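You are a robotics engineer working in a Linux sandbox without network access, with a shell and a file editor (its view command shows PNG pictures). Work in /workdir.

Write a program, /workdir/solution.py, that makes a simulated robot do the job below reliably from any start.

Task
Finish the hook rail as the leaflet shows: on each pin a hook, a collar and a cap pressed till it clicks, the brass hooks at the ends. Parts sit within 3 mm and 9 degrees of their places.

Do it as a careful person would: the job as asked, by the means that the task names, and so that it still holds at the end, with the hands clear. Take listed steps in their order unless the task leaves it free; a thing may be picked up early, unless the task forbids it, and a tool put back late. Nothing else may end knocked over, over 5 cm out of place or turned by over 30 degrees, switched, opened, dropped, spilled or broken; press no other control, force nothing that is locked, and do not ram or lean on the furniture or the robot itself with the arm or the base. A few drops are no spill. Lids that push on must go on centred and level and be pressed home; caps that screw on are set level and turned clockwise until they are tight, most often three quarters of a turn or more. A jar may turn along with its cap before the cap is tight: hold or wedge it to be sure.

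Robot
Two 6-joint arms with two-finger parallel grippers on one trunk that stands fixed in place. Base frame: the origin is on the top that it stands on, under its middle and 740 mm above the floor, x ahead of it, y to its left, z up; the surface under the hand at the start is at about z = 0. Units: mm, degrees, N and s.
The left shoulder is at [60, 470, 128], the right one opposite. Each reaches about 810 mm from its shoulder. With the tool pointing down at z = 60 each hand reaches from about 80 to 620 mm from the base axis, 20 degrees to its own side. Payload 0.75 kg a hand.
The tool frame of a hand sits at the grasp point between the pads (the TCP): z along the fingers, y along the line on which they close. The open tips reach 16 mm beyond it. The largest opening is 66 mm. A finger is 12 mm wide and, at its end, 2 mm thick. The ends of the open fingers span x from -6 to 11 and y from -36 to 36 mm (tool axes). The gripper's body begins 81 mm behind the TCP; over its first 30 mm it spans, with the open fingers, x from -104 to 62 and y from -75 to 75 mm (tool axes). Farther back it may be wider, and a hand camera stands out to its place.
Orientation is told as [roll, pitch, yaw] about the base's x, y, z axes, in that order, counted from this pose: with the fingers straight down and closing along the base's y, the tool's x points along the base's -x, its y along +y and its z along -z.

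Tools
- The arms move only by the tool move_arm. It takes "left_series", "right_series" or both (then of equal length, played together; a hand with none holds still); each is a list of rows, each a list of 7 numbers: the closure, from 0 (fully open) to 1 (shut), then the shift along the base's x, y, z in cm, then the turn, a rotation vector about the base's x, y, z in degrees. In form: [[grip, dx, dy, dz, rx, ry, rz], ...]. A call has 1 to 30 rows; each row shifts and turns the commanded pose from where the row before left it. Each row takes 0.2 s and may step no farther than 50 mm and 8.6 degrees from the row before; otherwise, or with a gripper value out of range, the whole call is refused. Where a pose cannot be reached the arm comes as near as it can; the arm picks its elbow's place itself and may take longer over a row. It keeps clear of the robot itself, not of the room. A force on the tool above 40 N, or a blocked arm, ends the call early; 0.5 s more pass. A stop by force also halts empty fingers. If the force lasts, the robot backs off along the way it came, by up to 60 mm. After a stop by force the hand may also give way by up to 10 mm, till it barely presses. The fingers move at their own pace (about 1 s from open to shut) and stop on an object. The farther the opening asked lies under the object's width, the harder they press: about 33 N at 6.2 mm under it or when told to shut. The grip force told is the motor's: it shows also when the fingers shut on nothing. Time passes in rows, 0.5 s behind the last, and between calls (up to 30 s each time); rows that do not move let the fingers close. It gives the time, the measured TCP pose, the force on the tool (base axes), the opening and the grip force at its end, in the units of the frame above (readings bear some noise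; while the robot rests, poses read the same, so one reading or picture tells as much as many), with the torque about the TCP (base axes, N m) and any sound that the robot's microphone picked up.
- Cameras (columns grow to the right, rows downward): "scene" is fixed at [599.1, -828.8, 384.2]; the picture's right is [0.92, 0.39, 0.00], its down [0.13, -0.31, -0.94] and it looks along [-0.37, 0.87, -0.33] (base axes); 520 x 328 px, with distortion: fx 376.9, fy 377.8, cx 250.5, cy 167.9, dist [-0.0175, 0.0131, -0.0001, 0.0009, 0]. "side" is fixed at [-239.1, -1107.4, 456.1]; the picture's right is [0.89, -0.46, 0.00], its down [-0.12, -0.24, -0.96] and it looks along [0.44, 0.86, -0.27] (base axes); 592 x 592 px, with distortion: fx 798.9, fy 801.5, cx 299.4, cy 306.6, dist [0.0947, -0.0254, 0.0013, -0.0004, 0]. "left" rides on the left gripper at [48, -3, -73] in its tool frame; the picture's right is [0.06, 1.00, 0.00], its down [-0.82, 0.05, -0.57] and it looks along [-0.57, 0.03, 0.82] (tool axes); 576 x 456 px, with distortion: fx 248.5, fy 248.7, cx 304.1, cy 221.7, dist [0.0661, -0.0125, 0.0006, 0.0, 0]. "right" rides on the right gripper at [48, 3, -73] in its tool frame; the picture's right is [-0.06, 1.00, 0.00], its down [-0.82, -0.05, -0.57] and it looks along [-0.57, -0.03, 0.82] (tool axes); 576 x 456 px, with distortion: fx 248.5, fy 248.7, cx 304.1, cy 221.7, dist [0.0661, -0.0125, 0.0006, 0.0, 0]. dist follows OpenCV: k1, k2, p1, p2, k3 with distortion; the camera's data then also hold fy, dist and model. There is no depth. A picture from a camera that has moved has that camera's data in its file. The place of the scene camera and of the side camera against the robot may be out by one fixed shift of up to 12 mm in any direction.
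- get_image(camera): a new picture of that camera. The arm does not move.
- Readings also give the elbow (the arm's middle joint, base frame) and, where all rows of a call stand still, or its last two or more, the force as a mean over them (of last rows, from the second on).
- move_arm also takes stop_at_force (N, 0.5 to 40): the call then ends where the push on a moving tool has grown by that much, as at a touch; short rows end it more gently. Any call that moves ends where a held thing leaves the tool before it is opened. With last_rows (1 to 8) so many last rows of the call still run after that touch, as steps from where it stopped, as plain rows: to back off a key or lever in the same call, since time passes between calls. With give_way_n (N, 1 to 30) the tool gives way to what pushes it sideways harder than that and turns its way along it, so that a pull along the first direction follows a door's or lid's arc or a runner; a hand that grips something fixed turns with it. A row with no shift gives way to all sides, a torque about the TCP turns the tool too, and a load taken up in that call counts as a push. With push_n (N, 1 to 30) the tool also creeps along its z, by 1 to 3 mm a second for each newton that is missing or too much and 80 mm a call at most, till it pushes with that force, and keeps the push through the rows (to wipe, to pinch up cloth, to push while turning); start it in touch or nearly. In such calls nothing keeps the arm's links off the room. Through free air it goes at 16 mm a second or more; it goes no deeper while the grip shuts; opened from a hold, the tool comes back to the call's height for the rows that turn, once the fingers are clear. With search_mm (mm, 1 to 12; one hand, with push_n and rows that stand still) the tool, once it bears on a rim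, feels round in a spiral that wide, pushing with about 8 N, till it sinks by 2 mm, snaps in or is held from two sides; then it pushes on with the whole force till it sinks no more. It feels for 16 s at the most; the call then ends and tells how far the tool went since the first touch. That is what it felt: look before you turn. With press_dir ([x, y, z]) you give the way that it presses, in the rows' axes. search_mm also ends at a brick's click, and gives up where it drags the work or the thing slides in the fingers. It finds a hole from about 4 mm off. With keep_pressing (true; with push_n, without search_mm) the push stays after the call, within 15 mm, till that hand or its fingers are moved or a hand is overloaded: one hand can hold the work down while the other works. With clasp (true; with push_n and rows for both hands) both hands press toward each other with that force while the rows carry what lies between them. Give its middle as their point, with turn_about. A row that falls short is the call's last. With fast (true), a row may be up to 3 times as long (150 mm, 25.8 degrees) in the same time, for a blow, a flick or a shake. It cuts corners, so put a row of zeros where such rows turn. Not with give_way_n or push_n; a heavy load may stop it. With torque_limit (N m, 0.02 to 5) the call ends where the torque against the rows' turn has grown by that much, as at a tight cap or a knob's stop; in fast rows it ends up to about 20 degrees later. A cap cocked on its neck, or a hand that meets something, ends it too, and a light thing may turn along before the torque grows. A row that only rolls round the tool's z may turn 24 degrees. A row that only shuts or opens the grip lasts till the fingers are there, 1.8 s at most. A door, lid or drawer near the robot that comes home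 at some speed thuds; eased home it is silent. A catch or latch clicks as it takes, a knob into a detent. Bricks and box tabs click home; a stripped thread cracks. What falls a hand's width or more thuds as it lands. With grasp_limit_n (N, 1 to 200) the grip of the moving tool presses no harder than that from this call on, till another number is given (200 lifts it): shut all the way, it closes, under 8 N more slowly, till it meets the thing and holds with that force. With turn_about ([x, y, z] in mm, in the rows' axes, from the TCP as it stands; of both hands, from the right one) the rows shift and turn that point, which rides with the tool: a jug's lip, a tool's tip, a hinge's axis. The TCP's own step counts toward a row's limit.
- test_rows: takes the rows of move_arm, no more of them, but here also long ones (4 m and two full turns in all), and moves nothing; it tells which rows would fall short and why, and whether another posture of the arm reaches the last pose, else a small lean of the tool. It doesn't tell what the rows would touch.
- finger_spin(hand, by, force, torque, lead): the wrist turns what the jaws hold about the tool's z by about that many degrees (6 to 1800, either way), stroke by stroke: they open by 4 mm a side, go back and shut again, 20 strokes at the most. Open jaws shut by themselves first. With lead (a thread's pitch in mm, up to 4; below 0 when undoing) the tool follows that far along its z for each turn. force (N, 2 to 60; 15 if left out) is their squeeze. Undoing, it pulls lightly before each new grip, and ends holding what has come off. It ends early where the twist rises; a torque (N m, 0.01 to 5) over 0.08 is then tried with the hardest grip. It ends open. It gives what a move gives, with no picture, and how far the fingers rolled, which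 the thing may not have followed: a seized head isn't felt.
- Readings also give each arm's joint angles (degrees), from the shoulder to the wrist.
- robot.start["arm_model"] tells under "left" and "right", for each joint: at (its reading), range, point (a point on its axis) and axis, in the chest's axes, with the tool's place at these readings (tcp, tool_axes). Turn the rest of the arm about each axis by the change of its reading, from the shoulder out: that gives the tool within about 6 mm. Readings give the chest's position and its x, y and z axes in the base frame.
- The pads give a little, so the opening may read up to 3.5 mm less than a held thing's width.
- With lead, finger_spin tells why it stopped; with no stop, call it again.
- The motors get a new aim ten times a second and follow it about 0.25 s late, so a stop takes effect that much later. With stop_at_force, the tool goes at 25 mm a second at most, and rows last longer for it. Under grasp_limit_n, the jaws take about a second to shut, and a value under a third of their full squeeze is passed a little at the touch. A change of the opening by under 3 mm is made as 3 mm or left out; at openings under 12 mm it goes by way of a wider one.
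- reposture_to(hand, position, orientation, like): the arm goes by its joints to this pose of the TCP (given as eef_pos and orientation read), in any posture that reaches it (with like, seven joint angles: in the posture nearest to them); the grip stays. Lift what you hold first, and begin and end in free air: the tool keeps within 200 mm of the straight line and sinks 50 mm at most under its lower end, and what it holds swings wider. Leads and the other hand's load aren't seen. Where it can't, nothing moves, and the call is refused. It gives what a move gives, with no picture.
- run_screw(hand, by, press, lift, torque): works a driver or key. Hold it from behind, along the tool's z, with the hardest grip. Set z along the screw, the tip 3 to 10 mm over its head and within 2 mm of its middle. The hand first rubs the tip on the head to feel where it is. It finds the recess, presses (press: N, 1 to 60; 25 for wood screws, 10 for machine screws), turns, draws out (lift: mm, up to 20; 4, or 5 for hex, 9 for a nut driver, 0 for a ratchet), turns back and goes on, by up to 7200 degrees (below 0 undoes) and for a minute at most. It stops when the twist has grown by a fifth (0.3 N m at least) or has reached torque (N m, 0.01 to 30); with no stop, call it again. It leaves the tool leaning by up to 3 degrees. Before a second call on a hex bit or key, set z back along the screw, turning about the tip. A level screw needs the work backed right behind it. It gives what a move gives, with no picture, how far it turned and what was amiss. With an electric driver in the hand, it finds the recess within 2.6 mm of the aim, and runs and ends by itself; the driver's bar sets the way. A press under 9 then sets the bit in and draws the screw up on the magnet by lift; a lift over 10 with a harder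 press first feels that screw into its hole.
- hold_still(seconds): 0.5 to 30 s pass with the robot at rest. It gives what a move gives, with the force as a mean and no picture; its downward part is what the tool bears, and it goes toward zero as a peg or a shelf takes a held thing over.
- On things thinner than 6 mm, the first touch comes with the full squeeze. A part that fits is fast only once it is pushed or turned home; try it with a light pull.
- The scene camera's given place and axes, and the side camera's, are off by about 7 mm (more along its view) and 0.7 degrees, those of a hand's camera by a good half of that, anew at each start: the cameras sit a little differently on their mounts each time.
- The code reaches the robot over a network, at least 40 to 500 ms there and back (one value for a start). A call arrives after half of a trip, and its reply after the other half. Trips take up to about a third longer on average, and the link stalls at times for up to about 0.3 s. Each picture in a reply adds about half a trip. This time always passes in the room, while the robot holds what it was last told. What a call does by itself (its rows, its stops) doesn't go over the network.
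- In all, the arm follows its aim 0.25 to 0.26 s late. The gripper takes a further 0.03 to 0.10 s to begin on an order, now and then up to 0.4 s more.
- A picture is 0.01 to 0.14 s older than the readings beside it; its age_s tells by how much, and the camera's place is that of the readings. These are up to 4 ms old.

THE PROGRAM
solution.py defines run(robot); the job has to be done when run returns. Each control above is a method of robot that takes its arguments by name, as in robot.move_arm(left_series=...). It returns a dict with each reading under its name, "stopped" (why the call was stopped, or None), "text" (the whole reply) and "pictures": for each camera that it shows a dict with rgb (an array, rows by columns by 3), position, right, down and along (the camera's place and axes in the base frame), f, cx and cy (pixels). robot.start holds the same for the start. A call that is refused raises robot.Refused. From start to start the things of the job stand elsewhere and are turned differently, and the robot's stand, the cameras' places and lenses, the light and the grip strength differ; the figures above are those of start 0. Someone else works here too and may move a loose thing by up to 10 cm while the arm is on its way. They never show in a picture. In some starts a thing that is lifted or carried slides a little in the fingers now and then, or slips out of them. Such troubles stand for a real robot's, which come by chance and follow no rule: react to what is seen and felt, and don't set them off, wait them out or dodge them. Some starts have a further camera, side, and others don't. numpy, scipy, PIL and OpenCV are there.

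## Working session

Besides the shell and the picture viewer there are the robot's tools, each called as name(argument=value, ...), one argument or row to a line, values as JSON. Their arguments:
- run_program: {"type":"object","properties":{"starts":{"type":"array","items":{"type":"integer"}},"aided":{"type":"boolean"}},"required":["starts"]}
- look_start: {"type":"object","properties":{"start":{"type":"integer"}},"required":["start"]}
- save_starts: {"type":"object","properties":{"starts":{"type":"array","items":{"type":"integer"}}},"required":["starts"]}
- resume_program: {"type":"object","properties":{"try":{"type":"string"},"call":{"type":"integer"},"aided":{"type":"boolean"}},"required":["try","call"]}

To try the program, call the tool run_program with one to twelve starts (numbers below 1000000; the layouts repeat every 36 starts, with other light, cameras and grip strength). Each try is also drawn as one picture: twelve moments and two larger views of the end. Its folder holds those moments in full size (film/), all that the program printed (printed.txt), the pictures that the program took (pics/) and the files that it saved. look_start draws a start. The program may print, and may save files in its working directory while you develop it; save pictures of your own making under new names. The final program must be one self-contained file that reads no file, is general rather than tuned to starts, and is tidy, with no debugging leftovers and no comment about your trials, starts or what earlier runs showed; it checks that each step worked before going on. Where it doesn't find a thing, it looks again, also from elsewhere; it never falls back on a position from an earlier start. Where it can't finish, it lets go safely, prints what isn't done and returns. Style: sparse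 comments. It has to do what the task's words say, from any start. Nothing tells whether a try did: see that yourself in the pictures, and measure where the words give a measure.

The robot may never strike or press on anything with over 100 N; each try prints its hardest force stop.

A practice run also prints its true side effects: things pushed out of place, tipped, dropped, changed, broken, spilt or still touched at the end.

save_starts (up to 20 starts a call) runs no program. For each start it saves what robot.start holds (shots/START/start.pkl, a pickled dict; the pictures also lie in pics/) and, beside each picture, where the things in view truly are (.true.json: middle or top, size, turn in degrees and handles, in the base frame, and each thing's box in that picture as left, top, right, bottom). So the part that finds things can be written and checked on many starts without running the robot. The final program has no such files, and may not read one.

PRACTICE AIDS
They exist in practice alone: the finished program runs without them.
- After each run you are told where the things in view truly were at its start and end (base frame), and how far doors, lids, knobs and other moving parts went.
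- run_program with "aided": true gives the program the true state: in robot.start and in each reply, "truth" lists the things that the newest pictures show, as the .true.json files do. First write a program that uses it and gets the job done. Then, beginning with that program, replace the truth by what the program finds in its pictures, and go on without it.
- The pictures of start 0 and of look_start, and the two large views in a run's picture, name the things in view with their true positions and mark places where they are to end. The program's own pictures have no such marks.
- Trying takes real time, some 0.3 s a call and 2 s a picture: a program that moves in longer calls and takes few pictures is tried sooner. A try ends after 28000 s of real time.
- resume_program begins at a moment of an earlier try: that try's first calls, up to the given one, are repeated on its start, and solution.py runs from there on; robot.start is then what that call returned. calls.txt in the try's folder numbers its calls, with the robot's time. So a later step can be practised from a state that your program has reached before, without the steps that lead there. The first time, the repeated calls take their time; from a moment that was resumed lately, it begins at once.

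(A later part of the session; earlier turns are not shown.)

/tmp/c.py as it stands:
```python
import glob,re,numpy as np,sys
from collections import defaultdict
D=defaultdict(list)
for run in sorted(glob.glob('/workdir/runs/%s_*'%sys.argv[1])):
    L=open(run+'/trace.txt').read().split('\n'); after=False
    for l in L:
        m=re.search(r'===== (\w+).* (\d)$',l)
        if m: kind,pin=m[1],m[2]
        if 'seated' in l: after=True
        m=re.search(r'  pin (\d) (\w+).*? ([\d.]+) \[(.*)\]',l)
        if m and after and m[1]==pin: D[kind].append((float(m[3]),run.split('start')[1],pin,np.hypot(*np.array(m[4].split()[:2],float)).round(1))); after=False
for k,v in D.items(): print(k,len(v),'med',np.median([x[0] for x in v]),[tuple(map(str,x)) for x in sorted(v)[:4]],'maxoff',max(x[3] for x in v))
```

run_program(
  starts=[19,4,7,10,11,15,16,21,23,24,25,27],
  aided=true,
)

```text
start 19: the program ran to its end; ended at 1332 s after 586 calls; force stops 0; side effects: none; picture: runs/014_start19/film.png
truly, at the start (base frame, mm): tall brass hook middle [309.0, 310.0, 47.0], turned -90.0 degrees; metal collar middle [520.0, -270.0, 7.0], turned 87.0 degrees; short steel hook middle [465.0, 387.0, 38.0], turned -110.0 degrees; metal collar middle [446.0, -377.0, 23.0], turned 56.0 degrees; short steel hook middle [432.0, 280.0, 38.0], turned -90.0 degrees; metal collar middle [528.0, -467.0, 7.0], turned -95.0 degrees; short steel hook middle [499.0, 262.0, 38.0], turned 118.0 degrees; metal collar middle [426.0, -294.0, 23.0], turned 67.0 degrees; tall brass hook middle [309.0, 240.0, 47.0], turned -90.0 degrees; metal collar middle [407.0, -439.0, 23.0], turned 147.0 degrees; cream dome cap middle [366.0, -337.0, 26.0], turned 144.0 degrees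; cream dome cap middle [335.0, -360.0, 26.0], turned -90.0 degrees; cream dome cap middle [329.0, -455.0, 26.0], turned 82.0 degrees; cream dome cap middle [298.0, -234.0, 26.0], turned 161.0 degrees; cream dome cap middle [280.0, -390.0, 26.0], turned -90.0 degrees; pinned red rail middle [365.0, -40.0, 36.0], turned -90.0 degrees
truly, at the end (base frame, mm): tall brass hook middle [362.0, -200.0, 64.0], turned -91.0 degrees; metal collar middle [377.0, -40.0, 42.0], turned -95.0 degrees; short steel hook middle [361.0, -120.0, 55.0], turned -91.0 degrees; metal collar middle [378.0, -120.0, 42.0], turned 48.0 degrees; short steel hook middle [363.0, 40.0, 55.0], turned -89.0 degrees; metal collar middle [377.0, 121.0, 42.0], turned -148.0 degrees; short steel hook middle [361.0, -40.0, 55.0], turned -90.0 degrees; metal collar middle [378.0, -201.0, 42.0], turned 92.0 degrees; tall brass hook middle [362.0, 121.0, 64.0], turned -90.0 degrees; metal collar middle [377.0, 40.0, 42.0], turned 70.0 degrees; cream dome cap middle [378.0, -120.0, 55.0], turned 147.0 degrees; cream dome cap middle [378.0, -40.0, 55.0], turned -76.0 degrees; cream dome cap middle [377.0, 121.0, 55.0], turned -3.0 degrees; cream dome cap middle [378.0, -201.0, 55.0], turned -32.0 degrees; cream dome cap middle [377.0, 41.0, 55.0], turned 161.0 degrees; green cloth middle [343.0, -662.0, 19.0], its own corners [[441.0, -743.0, 1.0], [351.0, -603.0, 4.0], [385.0, -571.0, 18.0], [211.0, -764.0, 1.0]], 31% lying open
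The hook rail is finished.

start 4: the program ran to its end; ended at 1199 s after 564 calls; force stops 0; side effects: none; picture: runs/014_start4/film.png
truly, at the start (base frame, mm): tall brass hook middle [309.0, 360.0, 47.0], turned -90.0 degrees; metal collar middle [479.0, -230.0, 23.0], turned 20.0 degrees; short steel hook middle [476.0, 352.0, 38.0], turned -150.0 degrees; metal collar middle [426.0, -305.0, 23.0], turned 140.0 degrees; short steel hook middle [415.0, 320.0, 38.0], turned -126.0 degrees; metal collar middle [465.0, -370.0, 23.0], turned -90.0 degrees; short steel hook middle [409.0, 267.0, 38.0], turned 164.0 degrees; metal collar middle [389.0, -264.0, 23.0], turned -30.0 degrees; tall brass hook middle [309.0, 290.0, 47.0], turned -90.0 degrees; metal collar middle [410.0, -340.0, 23.0], turned -90.0 degrees; cream dome cap middle [321.0, -205.0, 26.0], turned 83.0 degrees; cream dome cap middle [305.0, -282.0, 26.0], turned -172.0 degrees; cream dome cap middle [305.0, -373.0, 26.0], turned 93.0 degrees; cream dome cap middle [207.0, -186.0, 26.0], turned -93.0 degrees; cream dome cap middle [280.0, -340.0, 26.0], turned -90.0 degrees; pinned red rail middle [365.0, 10.0, 36.0], turned -90.0 degrees
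truly, at the end (base frame, mm): tall brass hook middle [361.0, 171.0, 64.0], turned -91.0 degrees; metal collar middle [377.0, -72.0, 42.0], turned 40.0 degrees; short steel hook middle [362.0, -71.0, 55.0], turned -90.0 degrees; metal collar middle [377.0, 90.0, 42.0], turned 23.0 degrees; short steel hook middle [361.0, 9.0, 55.0], turned -90.0 degrees; metal collar middle [377.0, 170.0, 42.0], turned -179.0 degrees; short steel hook middle [362.0, 90.0, 55.0], turned -90.0 degrees; metal collar middle [377.0, -152.0, 42.0], turned -3.0 degrees; tall brass hook middle [363.0, -152.0, 64.0], turned -90.0 degrees; metal collar middle [377.0, 9.0, 42.0], turned 158.0 degrees; cream dome cap middle [377.0, -152.0, 55.0], turned -123.0 degrees; cream dome cap middle [377.0, 9.0, 55.0], turned 91.0 degrees; cream dome cap middle [377.0, 170.0, 55.0], turned 6.0 degrees; cream dome cap middle [377.0, -71.0, 55.0], turned -104.0 degrees; cream dome cap middle [377.0, 90.0, 55.0], turned 169.0 degrees; green cloth middle [342.0, -612.0, 19.0], its own corners [[440.0, -693.0, 1.0], [351.0, -553.0, 4.0], [385.0, -521.0, 18.0], [210.0, -714.0, 1.0]], 31% lying open
The hook rail is finished.

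start 7: the program ran to its end; ended at 1383 s after 575 calls; force stops 0; side effects: none; picture: runs/014_start7/film.png
truly, at the start (base frame, mm): tall brass hook middle [309.0, 410.0, 47.0], turned -90.0 degrees; metal collar middle [490.0, -176.0, 23.0], turned -41.0 degrees; short steel hook middle [398.0, 494.0, 38.0], turned -21.0 degrees; metal collar middle [478.0, -232.0, 23.0], turned 54.0 degrees; short steel hook middle [505.0, 394.0, 38.0], turned -109.0 degrees; metal collar middle [502.0, -316.0, 23.0], turned -62.0 degrees; short steel hook middle [506.0, 352.0, 38.0], turned 99.0 degrees; metal collar middle [434.0, -217.0, 23.0], turned 75.0 degrees; tall brass hook middle [309.0, 340.0, 47.0], turned -90.0 degrees; metal collar middle [432.0, -351.0, 23.0], turned -144.0 degrees; cream dome cap middle [334.0, -185.0, 26.0], turned 31.0 degrees; cream dome cap middle [367.0, -236.0, 26.0], turned -6.0 degrees; cream dome cap middle [322.0, -372.0, 26.0], turned -149.0 degrees; cream dome cap middle [279.0, -162.0, 26.0], turned -15.0 degrees; cream dome cap middle [280.0, -290.0, 26.0], turned -90.0 degrees; pinned red rail middle [365.0, 60.0, 36.0], turned -90.0 degrees
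truly, at the end (base frame, mm): tall brass hook middle [362.0, -100.0, 64.0], turned -89.0 degrees; metal collar middle [377.0, -20.0, 42.0], turned -23.0 degrees; short steel hook middle [363.0, -20.0, 55.0], turned -91.0 degrees; metal collar middle [377.0, 61.0, 42.0], turned -54.0 degrees; short steel hook middle [362.0, 60.0, 55.0], turned -90.0 degrees; metal collar middle [377.0, 141.0, 42.0], turned -157.0 degrees; short steel hook middle [361.0, 141.0, 55.0], turned -89.0 degrees; metal collar middle [377.0, -100.0, 42.0], turned 91.0 degrees; tall brass hook middle [362.0, 222.0, 64.0], turned -91.0 degrees; metal collar middle [377.0, 222.0, 42.0], turned 102.0 degrees; cream dome cap middle [377.0, -100.0, 55.0], turned -164.0 degrees; cream dome cap middle [377.0, 61.0, 55.0], turned -111.0 degrees; cream dome cap middle [377.0, 222.0, 55.0], turned 113.0 degrees; cream dome cap middle [377.0, -20.0, 55.0], turned -19.0 degrees; cream dome cap middle [377.0, 141.0, 55.0], turned 154.0 degrees; green cloth middle [342.0, -562.0, 19.0], its own corners [[440.0, -643.0, 1.0], [351.0, -503.0, 4.0], [385.0, -471.0, 18.0], [210.0, -664.0, 1.0]], 31% lying open
The hook rail is finished.

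start 10: the program ran to its end; ended at 1294 s after 570 calls; force stops 0; side effects: none; picture: runs/014_start10/film.png
truly, at the start (base frame, mm): tall brass hook middle [309.0, 410.0, 47.0], turned -90.0 degrees; metal collar middle [446.0, -166.0, 23.0], turned -1.0 degrees; short steel hook middle [432.0, 532.0, 6.0], turned -62.0 degrees; metal collar middle [449.0, -299.0, 23.0], turned -118.0 degrees; short steel hook middle [472.0, 372.0, 38.0], turned -71.0 degrees; metal collar middle [483.0, -326.0, 23.0], turned 86.0 degrees; short steel hook middle [415.0, 321.0, 38.0], turned 112.0 degrees; metal collar middle [410.0, -230.0, 23.0], turned -90.0 degrees; tall brass hook middle [309.0, 340.0, 47.0], turned -90.0 degrees; metal collar middle [429.0, -341.0, 23.0], turned -56.0 degrees; cream dome cap middle [318.0, -181.0, 26.0], turned 103.0 degrees; cream dome cap middle [377.0, -279.0, 26.0], turned -83.0 degrees; cream dome cap middle [367.0, -365.0, 26.0], turned 79.0 degrees; cream dome cap middle [280.0, -230.0, 26.0], turned -90.0 degrees; cream dome cap middle [289.0, -372.0, 26.0], turned -174.0 degrees; pinned red rail middle [365.0, 60.0, 36.0], turned -90.0 degrees
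truly, at the end (base frame, mm): tall brass hook middle [363.0, -101.0, 64.0], turned -90.0 degrees; metal collar middle [379.0, -101.0, 42.0], turned -6.0 degrees; short steel hook middle [363.0, -21.0, 55.0], turned -90.0 degrees; metal collar middle [379.0, 60.0, 42.0], turned 126.0 degrees; short steel hook middle [364.0, 60.0, 55.0], turned -90.0 degrees; metal collar middle [379.0, 141.0, 42.0], turned -15.0 degrees; short steel hook middle [364.0, 140.0, 55.0], turned -90.0 degrees; metal collar middle [379.0, -21.0, 42.0], turned -73.0 degrees; tall brass hook middle [362.0, 221.0, 64.0], turned -90.0 degrees; metal collar middle [379.0, 220.0, 42.0], turned -165.0 degrees; cream dome cap middle [379.0, -101.0, 55.0], turned -93.0 degrees; cream dome cap middle [379.0, 60.0, 55.0], turned 178.0 degrees; cream dome cap middle [379.0, 140.0, 55.0], turned 5.0 degrees; cream dome cap middle [379.0, -21.0, 55.0], turned -17.0 degrees; cream dome cap middle [379.0, 221.0, 55.0], turned 99.0 degrees; green cloth middle [342.0, -562.0, 19.0], its own corners [[440.0, -643.0, 1.0], [351.0, -503.0, 4.0], [385.0, -471.0, 18.0], [210.0, -664.0, 1.0]], 31% lying open
The hook rail is finished.

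start 11: the program ran to its end; ended at 1326 s after 528 calls; force stops 0; side effects: none; picture: runs/014_start11/film.png
truly, at the start (base frame, mm): tall brass hook middle [309.0, 410.0, 47.0], turned -90.0 degrees; metal collar middle [472.0, -181.0, 23.0], turned 5.0 degrees; short steel hook middle [386.0, 469.0, 38.0], turned 31.0 degrees; metal collar middle [445.0, -292.0, 23.0], turned 178.0 degrees; short steel hook middle [472.0, 368.0, 38.0], turned 120.0 degrees; metal collar middle [481.0, -346.0, 23.0], turned 37.0 degrees; short steel hook middle [399.0, 338.0, 38.0], turned 145.0 degrees; metal collar middle [384.0, -260.0, 23.0], turned -172.0 degrees; tall brass hook middle [309.0, 340.0, 47.0], turned -90.0 degrees; metal collar middle [391.0, -318.0, 23.0], turned -64.0 degrees; cream dome cap middle [356.0, -173.0, 26.0], turned 83.0 degrees; cream dome cap middle [315.0, -232.0, 26.0], turned 18.0 degrees; cream dome cap middle [345.0, -358.0, 26.0], turned 16.0 degrees; cream dome cap middle [296.0, -170.0, 26.0], turned -154.0 degrees; cream dome cap middle [296.0, -306.0, 26.0], turned -161.0 degrees; pinned red rail middle [365.0, 60.0, 36.0], turned -90.0 degrees
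truly, at the end (base frame, mm): tall brass hook middle [361.0, -102.0, 64.0], turned -90.0 degrees; metal collar middle [377.0, -102.0, 42.0], turned 36.0 degrees; short steel hook middle [361.0, -21.0, 55.0], turned -90.0 degrees; metal collar middle [377.0, 59.0, 42.0], turned 66.0 degrees; short steel hook middle [361.0, 60.0, 55.0], turned -90.0 degrees; metal collar middle [377.0, 221.0, 42.0], turned -70.0 degrees; short steel hook middle [361.0, 140.0, 55.0], turned -90.0 degrees; metal collar middle [377.0, -21.0, 42.0], turned -158.0 degrees; tall brass hook middle [362.0, 220.0, 64.0], turned -90.0 degrees; metal collar middle [377.0, 140.0, 42.0], turned -155.0 degrees; cream dome cap middle [377.0, -101.0, 55.0], turned 179.0 degrees; cream dome cap middle [377.0, 60.0, 55.0], turned -86.0 degrees; cream dome cap middle [377.0, 221.0, 55.0], turned -90.0 degrees; cream dome cap middle [377.0, -21.0, 55.0], turned -155.0 degrees; cream dome cap middle [377.0, 140.0, 55.0], turned 90.0 degrees; green cloth middle [342.0, -562.0, 19.0], its own corners [[440.0, -643.0, 1.0], [351.0, -503.0, 4.0], [385.0, -471.0, 18.0], [210.0, -664.0, 1.0]], 31% lying open
The hook rail is finished.

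start 15: the program ran to its end; ended at 1246 s after 554 calls; force stops 0; side effects: none; picture: runs/014_start15/film.png
truly, at the start (base frame, mm): tall brass hook middle [309.0, 410.0, 47.0], turned -90.0 degrees; metal collar middle [430.0, -179.0, 23.0], turned 13.0 degrees; short steel hook middle [491.0, 484.0, 38.0], turned -150.0 degrees; metal collar middle [473.0, -228.0, 23.0], turned 129.0 degrees; short steel hook middle [508.0, 360.0, 38.0], turned -160.0 degrees; metal collar middle [465.0, -320.0, 23.0], turned -90.0 degrees; short steel hook middle [410.0, 301.0, 38.0], turned 22.0 degrees; metal collar middle [410.0, -230.0, 23.0], turned -90.0 degrees; tall brass hook middle [309.0, 340.0, 47.0], turned -90.0 degrees; metal collar middle [410.0, -290.0, 23.0], turned -90.0 degrees; cream dome cap middle [373.0, -163.0, 26.0], turned -40.0 degrees; cream dome cap middle [379.0, -233.0, 26.0], turned -62.0 degrees; cream dome cap middle [371.0, -290.0, 26.0], turned -171.0 degrees; cream dome cap middle [235.0, -187.0, 26.0], turned -2.0 degrees; cream dome cap middle [277.0, -352.0, 26.0], turned 139.0 degrees; pinned red rail middle [365.0, 60.0, 36.0], turned -90.0 degrees
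truly, at the end (base frame, mm): tall brass hook middle [363.0, -100.0, 64.0], turned -91.0 degrees; metal collar middle [378.0, -100.0, 42.0], turned 31.0 degrees; short steel hook middle [362.0, -20.0, 55.0], turned -90.0 degrees; metal collar middle [377.0, 61.0, 42.0], turned 24.0 degrees; short steel hook middle [361.0, 60.0, 55.0], turned -90.0 degrees; metal collar middle [377.0, 222.0, 42.0], turned -174.0 degrees; short steel hook middle [362.0, 141.0, 55.0], turned -89.0 degrees; metal collar middle [377.0, -19.0, 42.0], turned -85.0 degrees; tall brass hook middle [361.0, 222.0, 64.0], turned -90.0 degrees; metal collar middle [377.0, 141.0, 42.0], turned -172.0 degrees; cream dome cap middle [378.0, -100.0, 55.0], turned 55.0 degrees; cream dome cap middle [377.0, -20.0, 55.0], turned -44.0 degrees; cream dome cap middle [377.0, 141.0, 55.0], turned 97.0 degrees; cream dome cap middle [377.0, 61.0, 55.0], turned -136.0 degrees; cream dome cap middle [377.0, 222.0, 55.0], turned 45.0 degrees; green cloth middle [343.0, -562.0, 19.0], its own corners [[441.0, -643.0, 1.0], [351.0, -503.0, 4.0], [385.0, -471.0, 18.0], [211.0, -664.0, 1.0]], 31% lying open
The hook rail is finished.

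start 16: the program ran to its end; ended at 1155 s after 552 calls; force stops 0; side effects: none; picture: runs/014_start16/film.png
truly, at the start (base frame, mm): tall brass hook middle [309.0, 410.0, 47.0], turned -90.0 degrees; metal collar middle [490.0, -187.0, 23.0], turned -122.0 degrees; short steel hook middle [413.0, 410.0, 38.0], turned -179.0 degrees; metal collar middle [501.0, -250.0, 23.0], turned -168.0 degrees; short steel hook middle [458.0, 387.0, 38.0], turned 7.0 degrees; metal collar middle [516.0, -390.0, 5.0], turned -166.0 degrees; short steel hook middle [451.0, 287.0, 38.0], turned -30.0 degrees; metal collar middle [427.0, -195.0, 23.0], turned 115.0 degrees; tall brass hook middle [309.0, 340.0, 47.0], turned -90.0 degrees; metal collar middle [429.0, -304.0, 23.0], turned 44.0 degrees; cream dome cap middle [388.0, -197.0, 26.0], turned 69.0 degrees; cream dome cap middle [365.0, -289.0, 26.0], turned -19.0 degrees; cream dome cap middle [356.0, -358.0, 26.0], turned 61.0 degrees; cream dome cap middle [285.0, -259.0, 26.0], turned 96.0 degrees; cream dome cap middle [287.0, -335.0, 26.0], turned -105.0 degrees; pinned red rail middle [365.0, 60.0, 36.0], turned -90.0 degrees
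truly, at the end (base frame, mm): tall brass hook middle [362.0, -100.0, 64.0], turned -90.0 degrees; metal collar middle [378.0, -20.0, 42.0], turned -95.0 degrees; short steel hook middle [362.0, -20.0, 55.0], turned -90.0 degrees; metal collar middle [378.0, 60.0, 42.0], turned 68.0 degrees; short steel hook middle [362.0, 60.0, 55.0], turned -90.0 degrees; metal collar middle [377.0, 222.0, 42.0], turned -175.0 degrees; short steel hook middle [362.0, 141.0, 55.0], turned -90.0 degrees; metal collar middle [379.0, -100.0, 42.0], turned 142.0 degrees; tall brass hook middle [361.0, 222.0, 64.0], turned -90.0 degrees; metal collar middle [377.0, 141.0, 42.0], turned -20.0 degrees; cream dome cap middle [378.0, -100.0, 55.0], turned -124.0 degrees; cream dome cap middle [378.0, 61.0, 55.0], turned -118.0 degrees; cream dome cap middle [377.0, 222.0, 55.0], turned -34.0 degrees; cream dome cap middle [378.0, -20.0, 55.0], turned 92.0 degrees; cream dome cap middle [377.0, 141.0, 55.0], turned 156.0 degrees; green cloth middle [342.0, -562.0, 19.0], its own corners [[440.0, -643.0, 1.0], [351.0, -503.0, 4.0], [385.0, -471.0, 18.0], [210.0, -664.0, 1.0]], 31% lying open
The hook rail is finished.

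start 21: the program ran to its end; ended at 1353 s after 591 calls; force stops 0; side effects: none; picture: runs/014_start21/film.png
truly, at the start (base frame, mm): tall brass hook middle [309.0, 460.0, 47.0], turned -90.0 degrees; metal collar middle [490.0, -179.0, 23.0], turned 157.0 degrees; short steel hook middle [414.0, 484.0, 38.0], turned 135.0 degrees; metal collar middle [507.0, -219.0, 23.0], turned -94.0 degrees; short steel hook middle [497.0, 474.0, 38.0], turned 41.0 degrees; metal collar middle [468.0, -294.0, 23.0], turned -28.0 degrees; short steel hook middle [485.0, 404.0, 38.0], turned -20.0 degrees; metal collar middle [387.0, -124.0, 23.0], turned 77.0 degrees; tall brass hook middle [309.0, 390.0, 47.0], turned -90.0 degrees; metal collar middle [426.0, -228.0, 23.0], turned -88.0 degrees; cream dome cap middle [333.0, -118.0, 26.0], turned -91.0 degrees; cream dome cap middle [368.0, -208.0, 26.0], turned -48.0 degrees; cream dome cap middle [370.0, -258.0, 26.0], turned 129.0 degrees; cream dome cap middle [293.0, -157.0, 26.0], turned 34.0 degrees; cream dome cap middle [284.0, -272.0, 26.0], turned -37.0 degrees; pinned red rail middle [365.0, 110.0, 36.0], turned -90.0 degrees
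truly, at the end (base frame, mm): tall brass hook middle [362.0, 271.0, 64.0], turned -90.0 degrees; metal collar middle [377.0, -50.0, 42.0], turned -104.0 degrees; short steel hook middle [361.0, 111.0, 55.0], turned -90.0 degrees; metal collar middle [377.0, 191.0, 42.0], turned 160.0 degrees; short steel hook middle [361.0, 30.0, 55.0], turned -90.0 degrees; metal collar middle [377.0, 272.0, 42.0], turned -110.0 degrees; short steel hook middle [361.0, 191.0, 55.0], turned -90.0 degrees; metal collar middle [377.0, 31.0, 42.0], turned -23.0 degrees; tall brass hook middle [361.0, -50.0, 64.0], turned -90.0 degrees; metal collar middle [377.0, 111.0, 42.0], turned 175.0 degrees; cream dome cap middle [377.0, -50.0, 55.0], turned 49.0 degrees; cream dome cap middle [377.0, 111.0, 55.0], turned -160.0 degrees; cream dome cap middle [377.0, 191.0, 55.0], turned 22.0 degrees; cream dome cap middle [377.0, 30.0, 55.0], turned -77.0 degrees; cream dome cap middle [377.0, 272.0, 55.0], turned -148.0 degrees; green cloth middle [342.0, -512.0, 19.0], its own corners [[440.0, -593.0, 1.0], [351.0, -453.0, 4.0], [385.0, -421.0, 18.0], [210.0, -614.0, 1.0]], 31% lying open
The hook rail is finished.

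start 23: the program ran to its end; ended at 1410 s after 569 calls; force stops 0; side effects: none; picture: runs/014_start23/film.png
truly, at the start (base frame, mm): tall brass hook middle [259.0, 310.0, 47.0], turned -90.0 degrees; metal collar middle [458.0, -318.0, 23.0], turned -10.0 degrees; short steel hook middle [452.0, 363.0, 38.0], turned 113.0 degrees; metal collar middle [417.0, -380.0, 23.0], turned 9.0 degrees; short steel hook middle [351.0, 296.0, 38.0], turned -4.0 degrees; metal collar middle [383.0, -427.0, 23.0], turned 82.0 degrees; short steel hook middle [367.0, 235.0, 38.0], turned -9.0 degrees; metal collar middle [360.0, -330.0, 23.0], turned -90.0 degrees; tall brass hook middle [259.0, 240.0, 47.0], turned -90.0 degrees; metal collar middle [347.0, -405.0, 23.0], turned 151.0 degrees; cream dome cap middle [307.0, -309.0, 26.0], turned 59.0 degrees; cream dome cap middle [285.0, -360.0, 26.0], turned -90.0 degrees; cream dome cap middle [312.0, -420.0, 26.0], turned -88.0 degrees; cream dome cap middle [213.0, -281.0, 26.0], turned -142.0 degrees; cream dome cap middle [234.0, -435.0, 26.0], turned 74.0 degrees; pinned red rail middle [315.0, -40.0, 36.0], turned -90.0 degrees
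truly, at the end (base frame, mm): tall brass hook middle [312.0, -201.0, 64.0], turned -90.0 degrees; metal collar middle [328.0, -120.0, 42.0], turned 21.0 degrees; short steel hook middle [312.0, -119.0, 55.0], turned -90.0 degrees; metal collar middle [328.0, -39.0, 42.0], turned 56.0 degrees; short steel hook middle [312.0, -39.0, 55.0], turned -91.0 degrees; metal collar middle [327.0, 122.0, 42.0], turned 23.0 degrees; short steel hook middle [313.0, 41.0, 55.0], turned -88.0 degrees; metal collar middle [328.0, -200.0, 42.0], turned -36.0 degrees; tall brass hook middle [312.0, 121.0, 64.0], turned -89.0 degrees; metal collar middle [328.0, 41.0, 42.0], turned 88.0 degrees; cream dome cap middle [329.0, -200.0, 55.0], turned -133.0 degrees; cream dome cap middle [328.0, -39.0, 55.0], turned -67.0 degrees; cream dome cap middle [327.0, 41.0, 55.0], turned -155.0 degrees; cream dome cap middle [328.0, -120.0, 55.0], turned -64.0 degrees; cream dome cap middle [327.0, 122.0, 55.0], turned 12.0 degrees; green cloth middle [293.0, -662.0, 19.0], its own corners [[391.0, -743.0, 1.0], [301.0, -603.0, 4.0], [335.0, -571.0, 18.0], [161.0, -764.0, 1.0]], 31% lying open
The hook rail is finished.

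start 24: the program ran to its end; ended at 1507 s after 628 calls; force stops 0; side effects: none; picture: runs/014_start24/film.png
truly, at the start (base frame, mm): tall brass hook middle [309.0, 410.0, 47.0], turned -90.0 degrees; metal collar middle [466.0, -241.0, 23.0], turned 83.0 degrees; short steel hook middle [379.0, 428.0, 38.0], turned 37.0 degrees; metal collar middle [504.0, -260.0, 23.0], turned 41.0 degrees; short steel hook middle [560.0, 386.0, 6.0], turned -47.0 degrees; metal collar middle [490.0, -349.0, 23.0], turned 159.0 degrees; short steel hook middle [492.0, 305.0, 38.0], turned 145.0 degrees; metal collar middle [419.0, -202.0, 23.0], turned 8.0 degrees; tall brass hook middle [309.0, 340.0, 47.0], turned -90.0 degrees; metal collar middle [405.0, -264.0, 23.0], turned 94.0 degrees; cream dome cap middle [301.0, -196.0, 26.0], turned 92.0 degrees; cream dome cap middle [313.0, -282.0, 26.0], turned -53.0 degrees; cream dome cap middle [382.0, -374.0, 26.0], turned -124.0 degrees; cream dome cap middle [280.0, -230.0, 26.0], turned -90.0 degrees; cream dome cap middle [248.0, -374.0, 26.0], turned -63.0 degrees; pinned red rail middle [365.0, 60.0, 36.0], turned -90.0 degrees
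truly, at the end (base frame, mm): tall brass hook middle [362.0, -100.0, 64.0], turned -90.0 degrees; metal collar middle [378.0, -19.0, 42.0], turned 114.0 degrees; short steel hook middle [362.0, 61.0, 55.0], turned -89.0 degrees; metal collar middle [377.0, 141.0, 42.0], turned -68.0 degrees; short steel hook middle [363.0, -20.0, 55.0], turned -91.0 degrees; metal collar middle [377.0, 221.0, 42.0], turned 69.0 degrees; short steel hook middle [361.0, 141.0, 55.0], turned -90.0 degrees; metal collar middle [379.0, -101.0, 42.0], turned 33.0 degrees; tall brass hook middle [361.0, 222.0, 64.0], turned -90.0 degrees; metal collar middle [378.0, 61.0, 42.0], turned -19.0 degrees; cream dome cap middle [379.0, -100.0, 55.0], turned -121.0 degrees; cream dome cap middle [378.0, 61.0, 55.0], turned -150.0 degrees; cream dome cap middle [377.0, 141.0, 55.0], turned 153.0 degrees; cream dome cap middle [378.0, -20.0, 55.0], turned -93.0 degrees; cream dome cap middle [377.0, 222.0, 55.0], turned -153.0 degrees; green cloth middle [343.0, -562.0, 19.0], its own corners [[441.0, -643.0, 1.0], [351.0, -503.0, 4.0], [385.0, -471.0, 18.0], [211.0, -664.0, 1.0]], 31% lying open
The hook rail is finished.

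start 25: the program ran to its end; ended at 1306 s after 558 calls; force stops 0; side effects: none; picture: runs/014_start25/film.png
truly, at the start (base frame, mm): tall brass hook middle [309.0, 410.0, 47.0], turned -90.0 degrees; metal collar middle [505.0, -222.0, 23.0], turned 35.0 degrees; short steel hook middle [397.0, 451.0, 38.0], turned -170.0 degrees; metal collar middle [433.0, -248.0, 23.0], turned 81.0 degrees; short steel hook middle [473.0, 399.0, 38.0], turned 176.0 degrees; metal collar middle [426.0, -337.0, 23.0], turned -137.0 degrees; short steel hook middle [432.0, 315.0, 38.0], turned -89.0 degrees; metal collar middle [383.0, -224.0, 23.0], turned -168.0 degrees; tall brass hook middle [309.0, 340.0, 47.0], turned -90.0 degrees; metal collar middle [382.0, -256.0, 23.0], turned -52.0 degrees; cream dome cap middle [365.0, -183.0, 26.0], turned 113.0 degrees; cream dome cap middle [335.0, -260.0, 26.0], turned -90.0 degrees; cream dome cap middle [355.0, -338.0, 26.0], turned -104.0 degrees; cream dome cap middle [256.0, -144.0, 26.0], turned -119.0 degrees; cream dome cap middle [284.0, -307.0, 26.0], turned 84.0 degrees; pinned red rail middle [365.0, 60.0, 36.0], turned -90.0 degrees
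truly, at the end (base frame, mm): tall brass hook middle [361.0, -100.0, 64.0], turned -90.0 degrees; metal collar middle [377.0, 61.0, 42.0], turned -69.0 degrees; short steel hook middle [360.0, -20.0, 55.0], turned -89.0 degrees; metal collar middle [377.0, -19.0, 42.0], turned 101.0 degrees; short steel hook middle [361.0, 61.0, 55.0], turned -89.0 degrees; metal collar middle [377.0, 222.0, 42.0], turned 136.0 degrees; short steel hook middle [362.0, 141.0, 55.0], turned -89.0 degrees; metal collar middle [377.0, -100.0, 42.0], turned -122.0 degrees; tall brass hook middle [362.0, 221.0, 64.0], turned -89.0 degrees; metal collar middle [377.0, 141.0, 42.0], turned -134.0 degrees; cream dome cap middle [377.0, -100.0, 55.0], turned -95.0 degrees; cream dome cap middle [377.0, 61.0, 55.0], turned 165.0 degrees; cream dome cap middle [377.0, 222.0, 55.0], turned 169.0 degrees; cream dome cap middle [377.0, -20.0, 55.0], turned -30.0 degrees; cream dome cap middle [377.0, 141.0, 55.0], turned -25.0 degrees; green cloth middle [342.0, -562.0, 19.0], its own corners [[440.0, -643.0, 1.0], [351.0, -503.0, 4.0], [385.0, -471.0, 18.0], [210.0, -664.0, 1.0]], 31% lying open
The hook rail is finished.

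start 27: the program ran to its end; ended at 1203 s after 531 calls; force stops 0; side effects: none; picture: runs/014_start27/film.png
truly, at the start (base frame, mm): tall brass hook middle [309.0, 410.0, 47.0], turned -90.0 degrees; metal collar middle [514.0, -200.0, 23.0], turned 128.0 degrees; short steel hook middle [385.0, 483.0, 38.0], turned 60.0 degrees; metal collar middle [434.0, -252.0, 23.0], turned 161.0 degrees; short steel hook middle [505.0, 350.0, 38.0], turned 101.0 degrees; metal collar middle [490.0, -371.0, 23.0], turned 84.0 degrees; short steel hook middle [450.0, 316.0, 38.0], turned -8.0 degrees; metal collar middle [407.0, -198.0, 23.0], turned -97.0 degrees; tall brass hook middle [309.0, 340.0, 47.0], turned -90.0 degrees; metal collar middle [400.0, -335.0, 23.0], turned 30.0 degrees; cream dome cap middle [362.0, -167.0, 26.0], turned 32.0 degrees; cream dome cap middle [332.0, -226.0, 26.0], turned -6.0 degrees; cream dome cap middle [375.0, -276.0, 26.0], turned -63.0 degrees; cream dome cap middle [216.0, -197.0, 26.0], turned 177.0 degrees; cream dome cap middle [297.0, -314.0, 26.0], turned 155.0 degrees; pinned red rail middle [365.0, 60.0, 36.0], turned -90.0 degrees
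truly, at the end (base frame, mm): tall brass hook middle [360.0, 222.0, 64.0], turned -90.0 degrees; metal collar middle [377.0, -19.0, 42.0], turned 138.0 degrees; short steel hook middle [361.0, -20.0, 55.0], turned -89.0 degrees; metal collar middle [377.0, 61.0, 42.0], turned 58.0 degrees; short steel hook middle [361.0, 60.0, 55.0], turned -90.0 degrees; metal collar middle [377.0, 222.0, 42.0], turned -9.0 degrees; short steel hook middle [360.0, 142.0, 55.0], turned -90.0 degrees; metal collar middle [378.0, -100.0, 42.0], turned -70.0 degrees; tall brass hook middle [361.0, -101.0, 64.0], turned -90.0 degrees; metal collar middle [377.0, 142.0, 42.0], turned -67.0 degrees; cream dome cap middle [378.0, -100.0, 55.0], turned -48.0 degrees; cream dome cap middle [377.0, -20.0, 55.0], turned -5.0 degrees; cream dome cap middle [377.0, 141.0, 55.0], turned -173.0 degrees; cream dome cap middle [377.0, 61.0, 55.0], turned 44.0 degrees; cream dome cap middle [377.0, 222.0, 55.0], turned 43.0 degrees; green cloth middle [343.0, -562.0, 19.0], its own corners [[441.0, -643.0, 1.0], [351.0, -503.0, 4.0], [385.0, -471.0, 18.0], [211.0, -664.0, 1.0]], 31% lying open
The hook rail is finished.
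```

```bash
cd /workdir; for s in 19 4 7 10 11 15 16 21 23 24 25 27; do echo "== $s $(grep -c '!! snap' runs/014_start$s/trace.txt) snaps $(tail -1 runs/014_start$s/trace.txt)"; grep "TROUBLE\|!!" runs/014_start$s/trace.txt | grep -v "!! snap None"; done; python /tmp/o.py 014; python /tmp/c.py 014
```

```text
== 19 5 snaps 1331 c586 p118 END cpu 225.67
626 c274 p63 !! None stopped in row 6 (right hand): the held thing left the tool; the commanded pose is now the measured one
626 c274 p63 TROUBLE stopped in row 6 (right hand): the held thing left the tool; the commanded pose is now the measured one
== 4 5 snaps 1199 c564 p112 END cpu 154.57
596 c269 p62 TROUBLE the part is not where it was
== 7 5 snaps 1382 c575 p110 END cpu 145.73
== 10 5 snaps 1293 c570 p109 END cpu 172.74
== 11 5 snaps 1325 c528 p107 END cpu 135.53
== 15 5 snaps 1246 c554 p108 END cpu 163.78
== 16 5 snaps 1154 c552 p109 END cpu 137.46
664 c309 p69 TROUBLE the part is not where it was
== 21 5 snaps 1352 c591 p115 END cpu 163.39
495 c200 p51 TROUBLE the part is not where it was
== 23 5 snaps 1409 c569 p114 END cpu 172.23
== 24 5 snaps 1506 c628 p129 END cpu 257.02
425 c172 p45 TROUBLE the fingers did not get down to the part
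467 c184 p48 !! thud stopped in row 8 (left hand): the held thing left the tool; the commanded pose is now the measured one
467 c184 p48 TROUBLE stopped in row 8 (left hand): the held thing left the tool; the commanded pose is now the measured one
659 c244 p63 TROUBLE the fingers did not close on the part
== 25 5 snaps 1306 c558 p108 END cpu 140.35
== 27 5 snaps 1203 c531 p107 END cpu 142.38
0 48 2 [0.44 0.9  3.5 ] [0.5 1.2 4. ] shut 1 0.96 0.96
48 55 17 [0.41 0.68 3.35] [0.8 1.8 6. ] shut 1 0.93 0.93
55 62 13 [0.45 0.99 3.69] [0.9 2.7 6. ] shut 1 0.89 0.89
62 70 28 [0.42 0.81 3.  ] [0.8 2.6 6. ] shut 27 0.56 1.2
70 85 47 [0.45 0.78 3.19] [0.9 1.7 6. ] shut 92 0.63 1.5
85 100 44 [0.39 0.67 2.8 ] [0.8 1.8 5. ] shut 39 0.64 1.4
100 180 29 [0.36 0.6  2.97] [0.9 1.8 5. ] shut 126 0.54 1.2
10 425 over 54.3 [ 0.14  0.78 25.3 ] 5
15 194 over 62.7 [6.60e-01 2.00e-02 2.61e+01] 6
15 372 entered True 101.8 [-1.7  1.8 14.7] 0
15 374 seated True 104.7 [-1.9  1.5  3.3] 0
16 367 over 101.5 [-3.00e-02 -2.00e-02  2.53e+01] 4
19 174 entered True 65.7 [-0.85 -2.2  15.6 ] 0
19 176 seated True 69.3 [-1.2 -2.4  2.3] 0
19 381 seated True 59.2 [ 3.3  -0.17  5.3 ] 0
19 493 over 57.9 [-0.87  0.32 24.9 ] 5
21 219 over 61.0 [-2.00e-02 -1.00e-02  2.08e+01] 6
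21 343 over 96.6 [ 0.37  0.2  25.3 ] 4
21 413 over 60.7 [-0.56 -0.52 25.3 ] 5
23 518 over 70.2 [-0.9   0.17 24.5 ] 5
brass 24 med 0.965 [('0.92', '11', '0', '0.5'), ('0.92', '15', '0', '1.1'), ('0.93', '10', '4', '2.0'), ('0.93', '25', '0', '0.5')] maxoff 2.3
steel 36 med 0.875 [('0.79', '11', '1', '0.9'), ('0.8', '25', '2', '0.4'), ('0.81', '25', '3', '0.2'), ('0.81', '7', '1', '1.0')] maxoff 2.7
collar 60 med 0.89 [('0.81', '15', '2', '0.9'), ('0.82', '16', '2', '0.5'), ('0.82', '16', '3', '0.4'), ('0.82', '27', '2', '0.6')] maxoff 2.5
cap 60 med 0.4 [('0.35', '19', '1', '0.5'), ('0.36', '19', '2', '0.5'), ('0.36', '24', '3', '0.9'), ('0.37', '15', '4', '0.7')] maxoff 2.1
```

View /workdir/runs/014_start19/film.png

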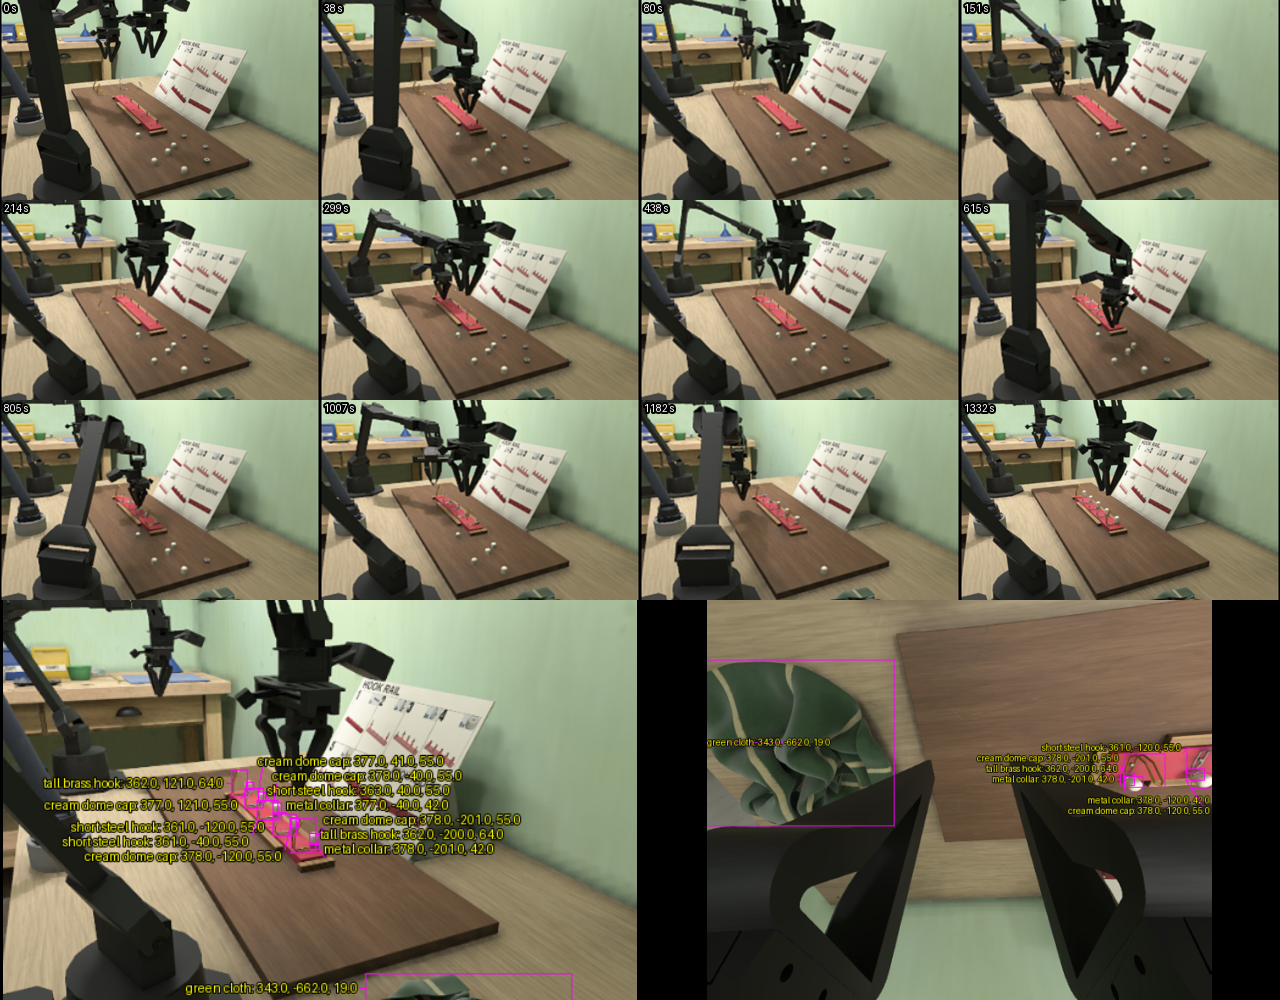

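```bash
cd /workdir; sed -n '/===== collar 2/,/===== collar 3/p' runs/014_start19/trace.txt | grep -v "  pin \|sight" | cut -c1-150; echo;  sed -n '/===== steel hook 1/,/===== collar 0/p' runs/014_start24/trace.txt | grep -v "  pin \|sight" | cut -c1-150; grep -n "=====" runs/014_start19/trace.txt | sed -n 6,9p
```

```text
584 c263 p60 ===== collar 2
587 c265 p61 inspect right 1 <colla 0.36 526,-270,4 t0 |6,0,-2 t90>
595 c267 p62 inspect right 2 <colla 0.54 527,-267,7 t89 |8,3,1 t90>
595 c267 p62 grasp False <w15 o31 pt[-2.0 0.0 15.0] lean10 c9.7>
619 c270 p63 hover <colla 0.55 527,-267,7 t88 |8,3,1 t90> [0.72 0.78 0.78] [-0.14 -0.27 -0.04 -0.00 0.01 -0.02]
624 c273 p63 shut [-0.21 0.33 0.89] 13.00 15.00
626 c274 p63 !! None stopped in row 6 (right hand): the held thing left the tool; the commanded pose is now the measured one
626 c274 p63 TROUBLE stopped in row 6 (right hand): the held thing left the tool; the commanded pose is now the measured one
649 c282 p66 inspect right 1 <colla 0.54 529,-271,4 t0 |8,2,-2 t90>
658 c285 p67 inspect right 2 <colla 0.58 529,-272,7 t90 |8,2,1 t90>
658 c285 p67 grasp False <w15 o31 pt[8.5 0.0 13.5] lean13 c2.6>
684 c288 p68 hover <colla 0.54 529,-271,8 t90 |8,2,1 t90> [0.79 0.89 0.87] [0.19 0.35 0.33 -0.00 0.01 0.00]
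689 c291 p68 shut [-0.33 -0.05 -0.53] 13.60 15.00
698 c294 p69 weigh 0.33 0.58 [-0.91 -2.1 -0.35 0.08 0.35 1.3]
709 c297 p69 put [-0.03 0.11 0.47] <colla 1.00 262,11,26 t90>
717 c302 p70 inspect right 1 <colla 0.44 262,12,25 t90 |6,0,1 t90>
725 c304 p71 inspect right 2 <colla 0.58 262,12,25 t90 |6,0,1 t90>
725 c304 p71 grasp False <w15 o31 pt[3.2 0.0 13.5] lean30 c0.3>
746 c306 p72 hover <colla 0.56 262,12,25 t91 |7,0,0 t90> [0.66 0.86 0.71] [0.26 0.21 -0.02 -0.02 -0.00 0.00]
751 c309 p72 shut [-0.19 0.30 0.79] 13.00 15.00
759 c312 p73 weigh 0.32 0.57 [-0.33 -0.02 0.04 -0.11 0.04 0.43]
764 c314 p73 put [0.02 -0.06 -0.38] <colla 1.00 262,10,24 t173>
773 c319 p74 inspect right 1 <colla 0.83 260,11,22 t0 |6,0,0 t0>
773 c319 p74 grasp True <w15 o36 pt[3.2 0.0 13.0] lean0 c0.1>
779 c321 p75 hover <colla 0.85 260,12,23 t1 |6,0,0 t0> [0.95 0.96] [0.06 0.12 0.38 -0.01 -0.01 -0.03]
784 c324 p75 shut [-0.30 0.16 0.55] 13.90 15.00
795 c328 p76 weigh 0.76 1.01 [0.36 0.06 0.28 0.07 0.59 -0.00]
799 c330 p76 over [-0.01 0.52 23.1]
801 c331 p76 entered True [0.27 -0.80 15.8]
804 c333 p76 seated True [0.52 -0.61 4.1]
809 c337 p77 ===== collar 3

380 c158 p42 ===== steel hook 1
385 c160 p43 inspect left 1 <steel 0.50 549,382,5 t89 |-10,-3,-1 t90>
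393 c162 p44 inspect left 2 <steel 0.56 550,382,8 t92 |-9,-4,3 t90>
393 c162 p44 grasp False <w43 o52 pt[0.50 0.0 13.5] lean37 c2.8>
411 c164 p45 hover <steel 0.55 550,383,5 t93 |-9,-3,0 t90> [0.55 0.89 0.75] [-0.18 0.80 -4.0 0.05 0.05 -0.01]
425 c172 p45 TROUBLE the fingers did not get down to the part
432 c175 p46 inspect left 1 <steel 0.57 550,383,6 t87 |-10,-3,0 t90>
439 c177 p47 inspect left 2 <steel 0.51 550,382,6 t92 |-9,-3,1 t90>
439 c177 p47 grasp False <w43 o59 pt[3.2 0.0 13.5] lean30 c2.2>
456 c179 p48 hover <steel 0.54 551,383,6 t94 |-9,-3,0 t90> [0.46 0.86 0.66] [0.60 0.78 0.38 -0.04 0.01 0.00]
462 c182 p48 shut [-0.01 0.46 0.96] 41.50 43.00
467 c184 p48 !! thud stopped in row 8 (left hand): the held thing left the tool; the commanded pose is now the measured one
467 c184 p48 TROUBLE stopped in row 8 (left hand): the held thing left the tool; the commanded pose is now the measured one
493 c195 p53 inspect left 1 <steel 0.50 556,354,6 t92 |-2,-2,0 t90>
500 c197 p54 inspect left 2 <steel 0.50 556,355,6 t85 |-3,0,1 t90>
500 c197 p54 grasp False <w2 o18 pt[3.2 0.0 13.5] lean3 c0.8>
521 c199 p55 hover <steel 0.61 556,355,6 t83 |-2,0,0 t90> [0.34 0.87 0.88] [0.18 -0.11 -0.23 0.04 -0.03 -0.01]
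531 c205 p55 shut [-0.71 -0.05 -0.14] 0.90 2.20
539 c208 p56 weigh 0.75 0.87 [0.34 0.12 0.03 0.92 -1.6 0.16]
545 c211 p56 put [-0.12 -0.47 1.1] <steel 1.00 249,11,24 t88>
561 c217 p57 inspect right 1 <steel 0.78 248,10,24 t87 |-7,1,0 t90>
569 c219 p58 inspect right 2 <steel 0.69 248,9,23 t89 |-7,0,0 t90>
569 c219 p58 grasp False <w43 o59 pt[3.2 0.0 12.0] lean1 c0.7>
591 c221 p59 hover <steel 0.71 248,9,23 t89 |-7,0,-1 t90> [0.82 0.71 0.83] [-0.00 -0.02 -0.59 0.00 0.00 0.01]
597 c224 p59 shut [-0.33 -0.05 -0.29] 42.80 43.00
605 c227 p60 weigh 0.92 1.04 [-0.25 -0.22 0.99 0.50 0.85 0.19]
611 c229 p60 put [0.29 0.28 0.58] <steel 1.00 257,-6,24 t88>
619 c234 p61 inspect right 1 <steel 0.72 255,-6,23 t90 |1,8,0 t90>
626 c236 p62 inspect right 2 <steel 0.61 255,-6,24 t92 |1,8,0 t90>
626 c236 p62 grasp False <w43 o59 pt[0.50 0.0 13.5] lean35 c1.6>
649 c238 p63 hover <steel 0.60 256,-7,24 t92 |1,7,0 t90> [0.76 0.65 0.68] [0.26 -1.1 -0.19 -0.01 0.00 0.01]
657 c243 p63 shut [-0.59 0.10 -0.21] 4.30 43.00
659 c244 p63 TROUBLE the fingers did not close on the part
666 c247 p64 inspect right 1 <steel 0.63 247,15,24 t87 |-3,5,0 t90>
672 c249 p65 inspect right 2 <steel 0.61 247,15,23 t89 |-2,4,-1 t90>
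672 c249 p65 grasp False <w43 o59 pt[0.50 0.0 13.5] lean35 c1.8>
694 c251 p66 hover <steel 0.58 248,14,23 t89 |-2,4,0 t90> [0.63 0.70 0.65] [0.50 -0.63 0.24 -0.01 -0.00 -0.00]
703 c256 p66 shut [-0.39 -0.44 -0.33] 42.80 43.00
712 c259 p67 weigh 0.44 0.65 [-1.7 0.59 0.94 -0.95 6.9 -0.13]
726 c263 p67 put [-0.15 -0.09 -1.3] <steel 1.00 248,12,39 t10>
736 c268 p68 inspect right 1 <steel 0.71 247,11,37 t2 |-7,3,-1 t0>
736 c268 p68 grasp True <w11 o36 pt[3.2 0.0 13.0] lean0 c0.3>
748 c271 p69 hover <steel 0.80 247,11,36 t2 |-6,3,-1 t0> [0.74 0.89] [0.63 0.19 -0.41 0.01 0.00 -0.00]
757 c276 p69 shut [-0.39 -0.59 -0.44] 9.90 10.70
764 c279 p70 weigh 0.89 1.01 [0.27 -0.10 -0.48 -1.7 0.38 0.02]
768 c281 p70 over [-0.14 -0.21 22.1]
773 c283 p70 entered True [0.65 -0.02 16.7]
777 c285 p70 seated True [1.2 0.46 2.3]
782 c289 p71 ===== collar 0
95:506 c220 p52 ===== collar 0
111:541 c240 p56 ===== collar 1
129:584 c263 p60 ===== collar 2
168:809 c337 p77 ===== collar 3
```

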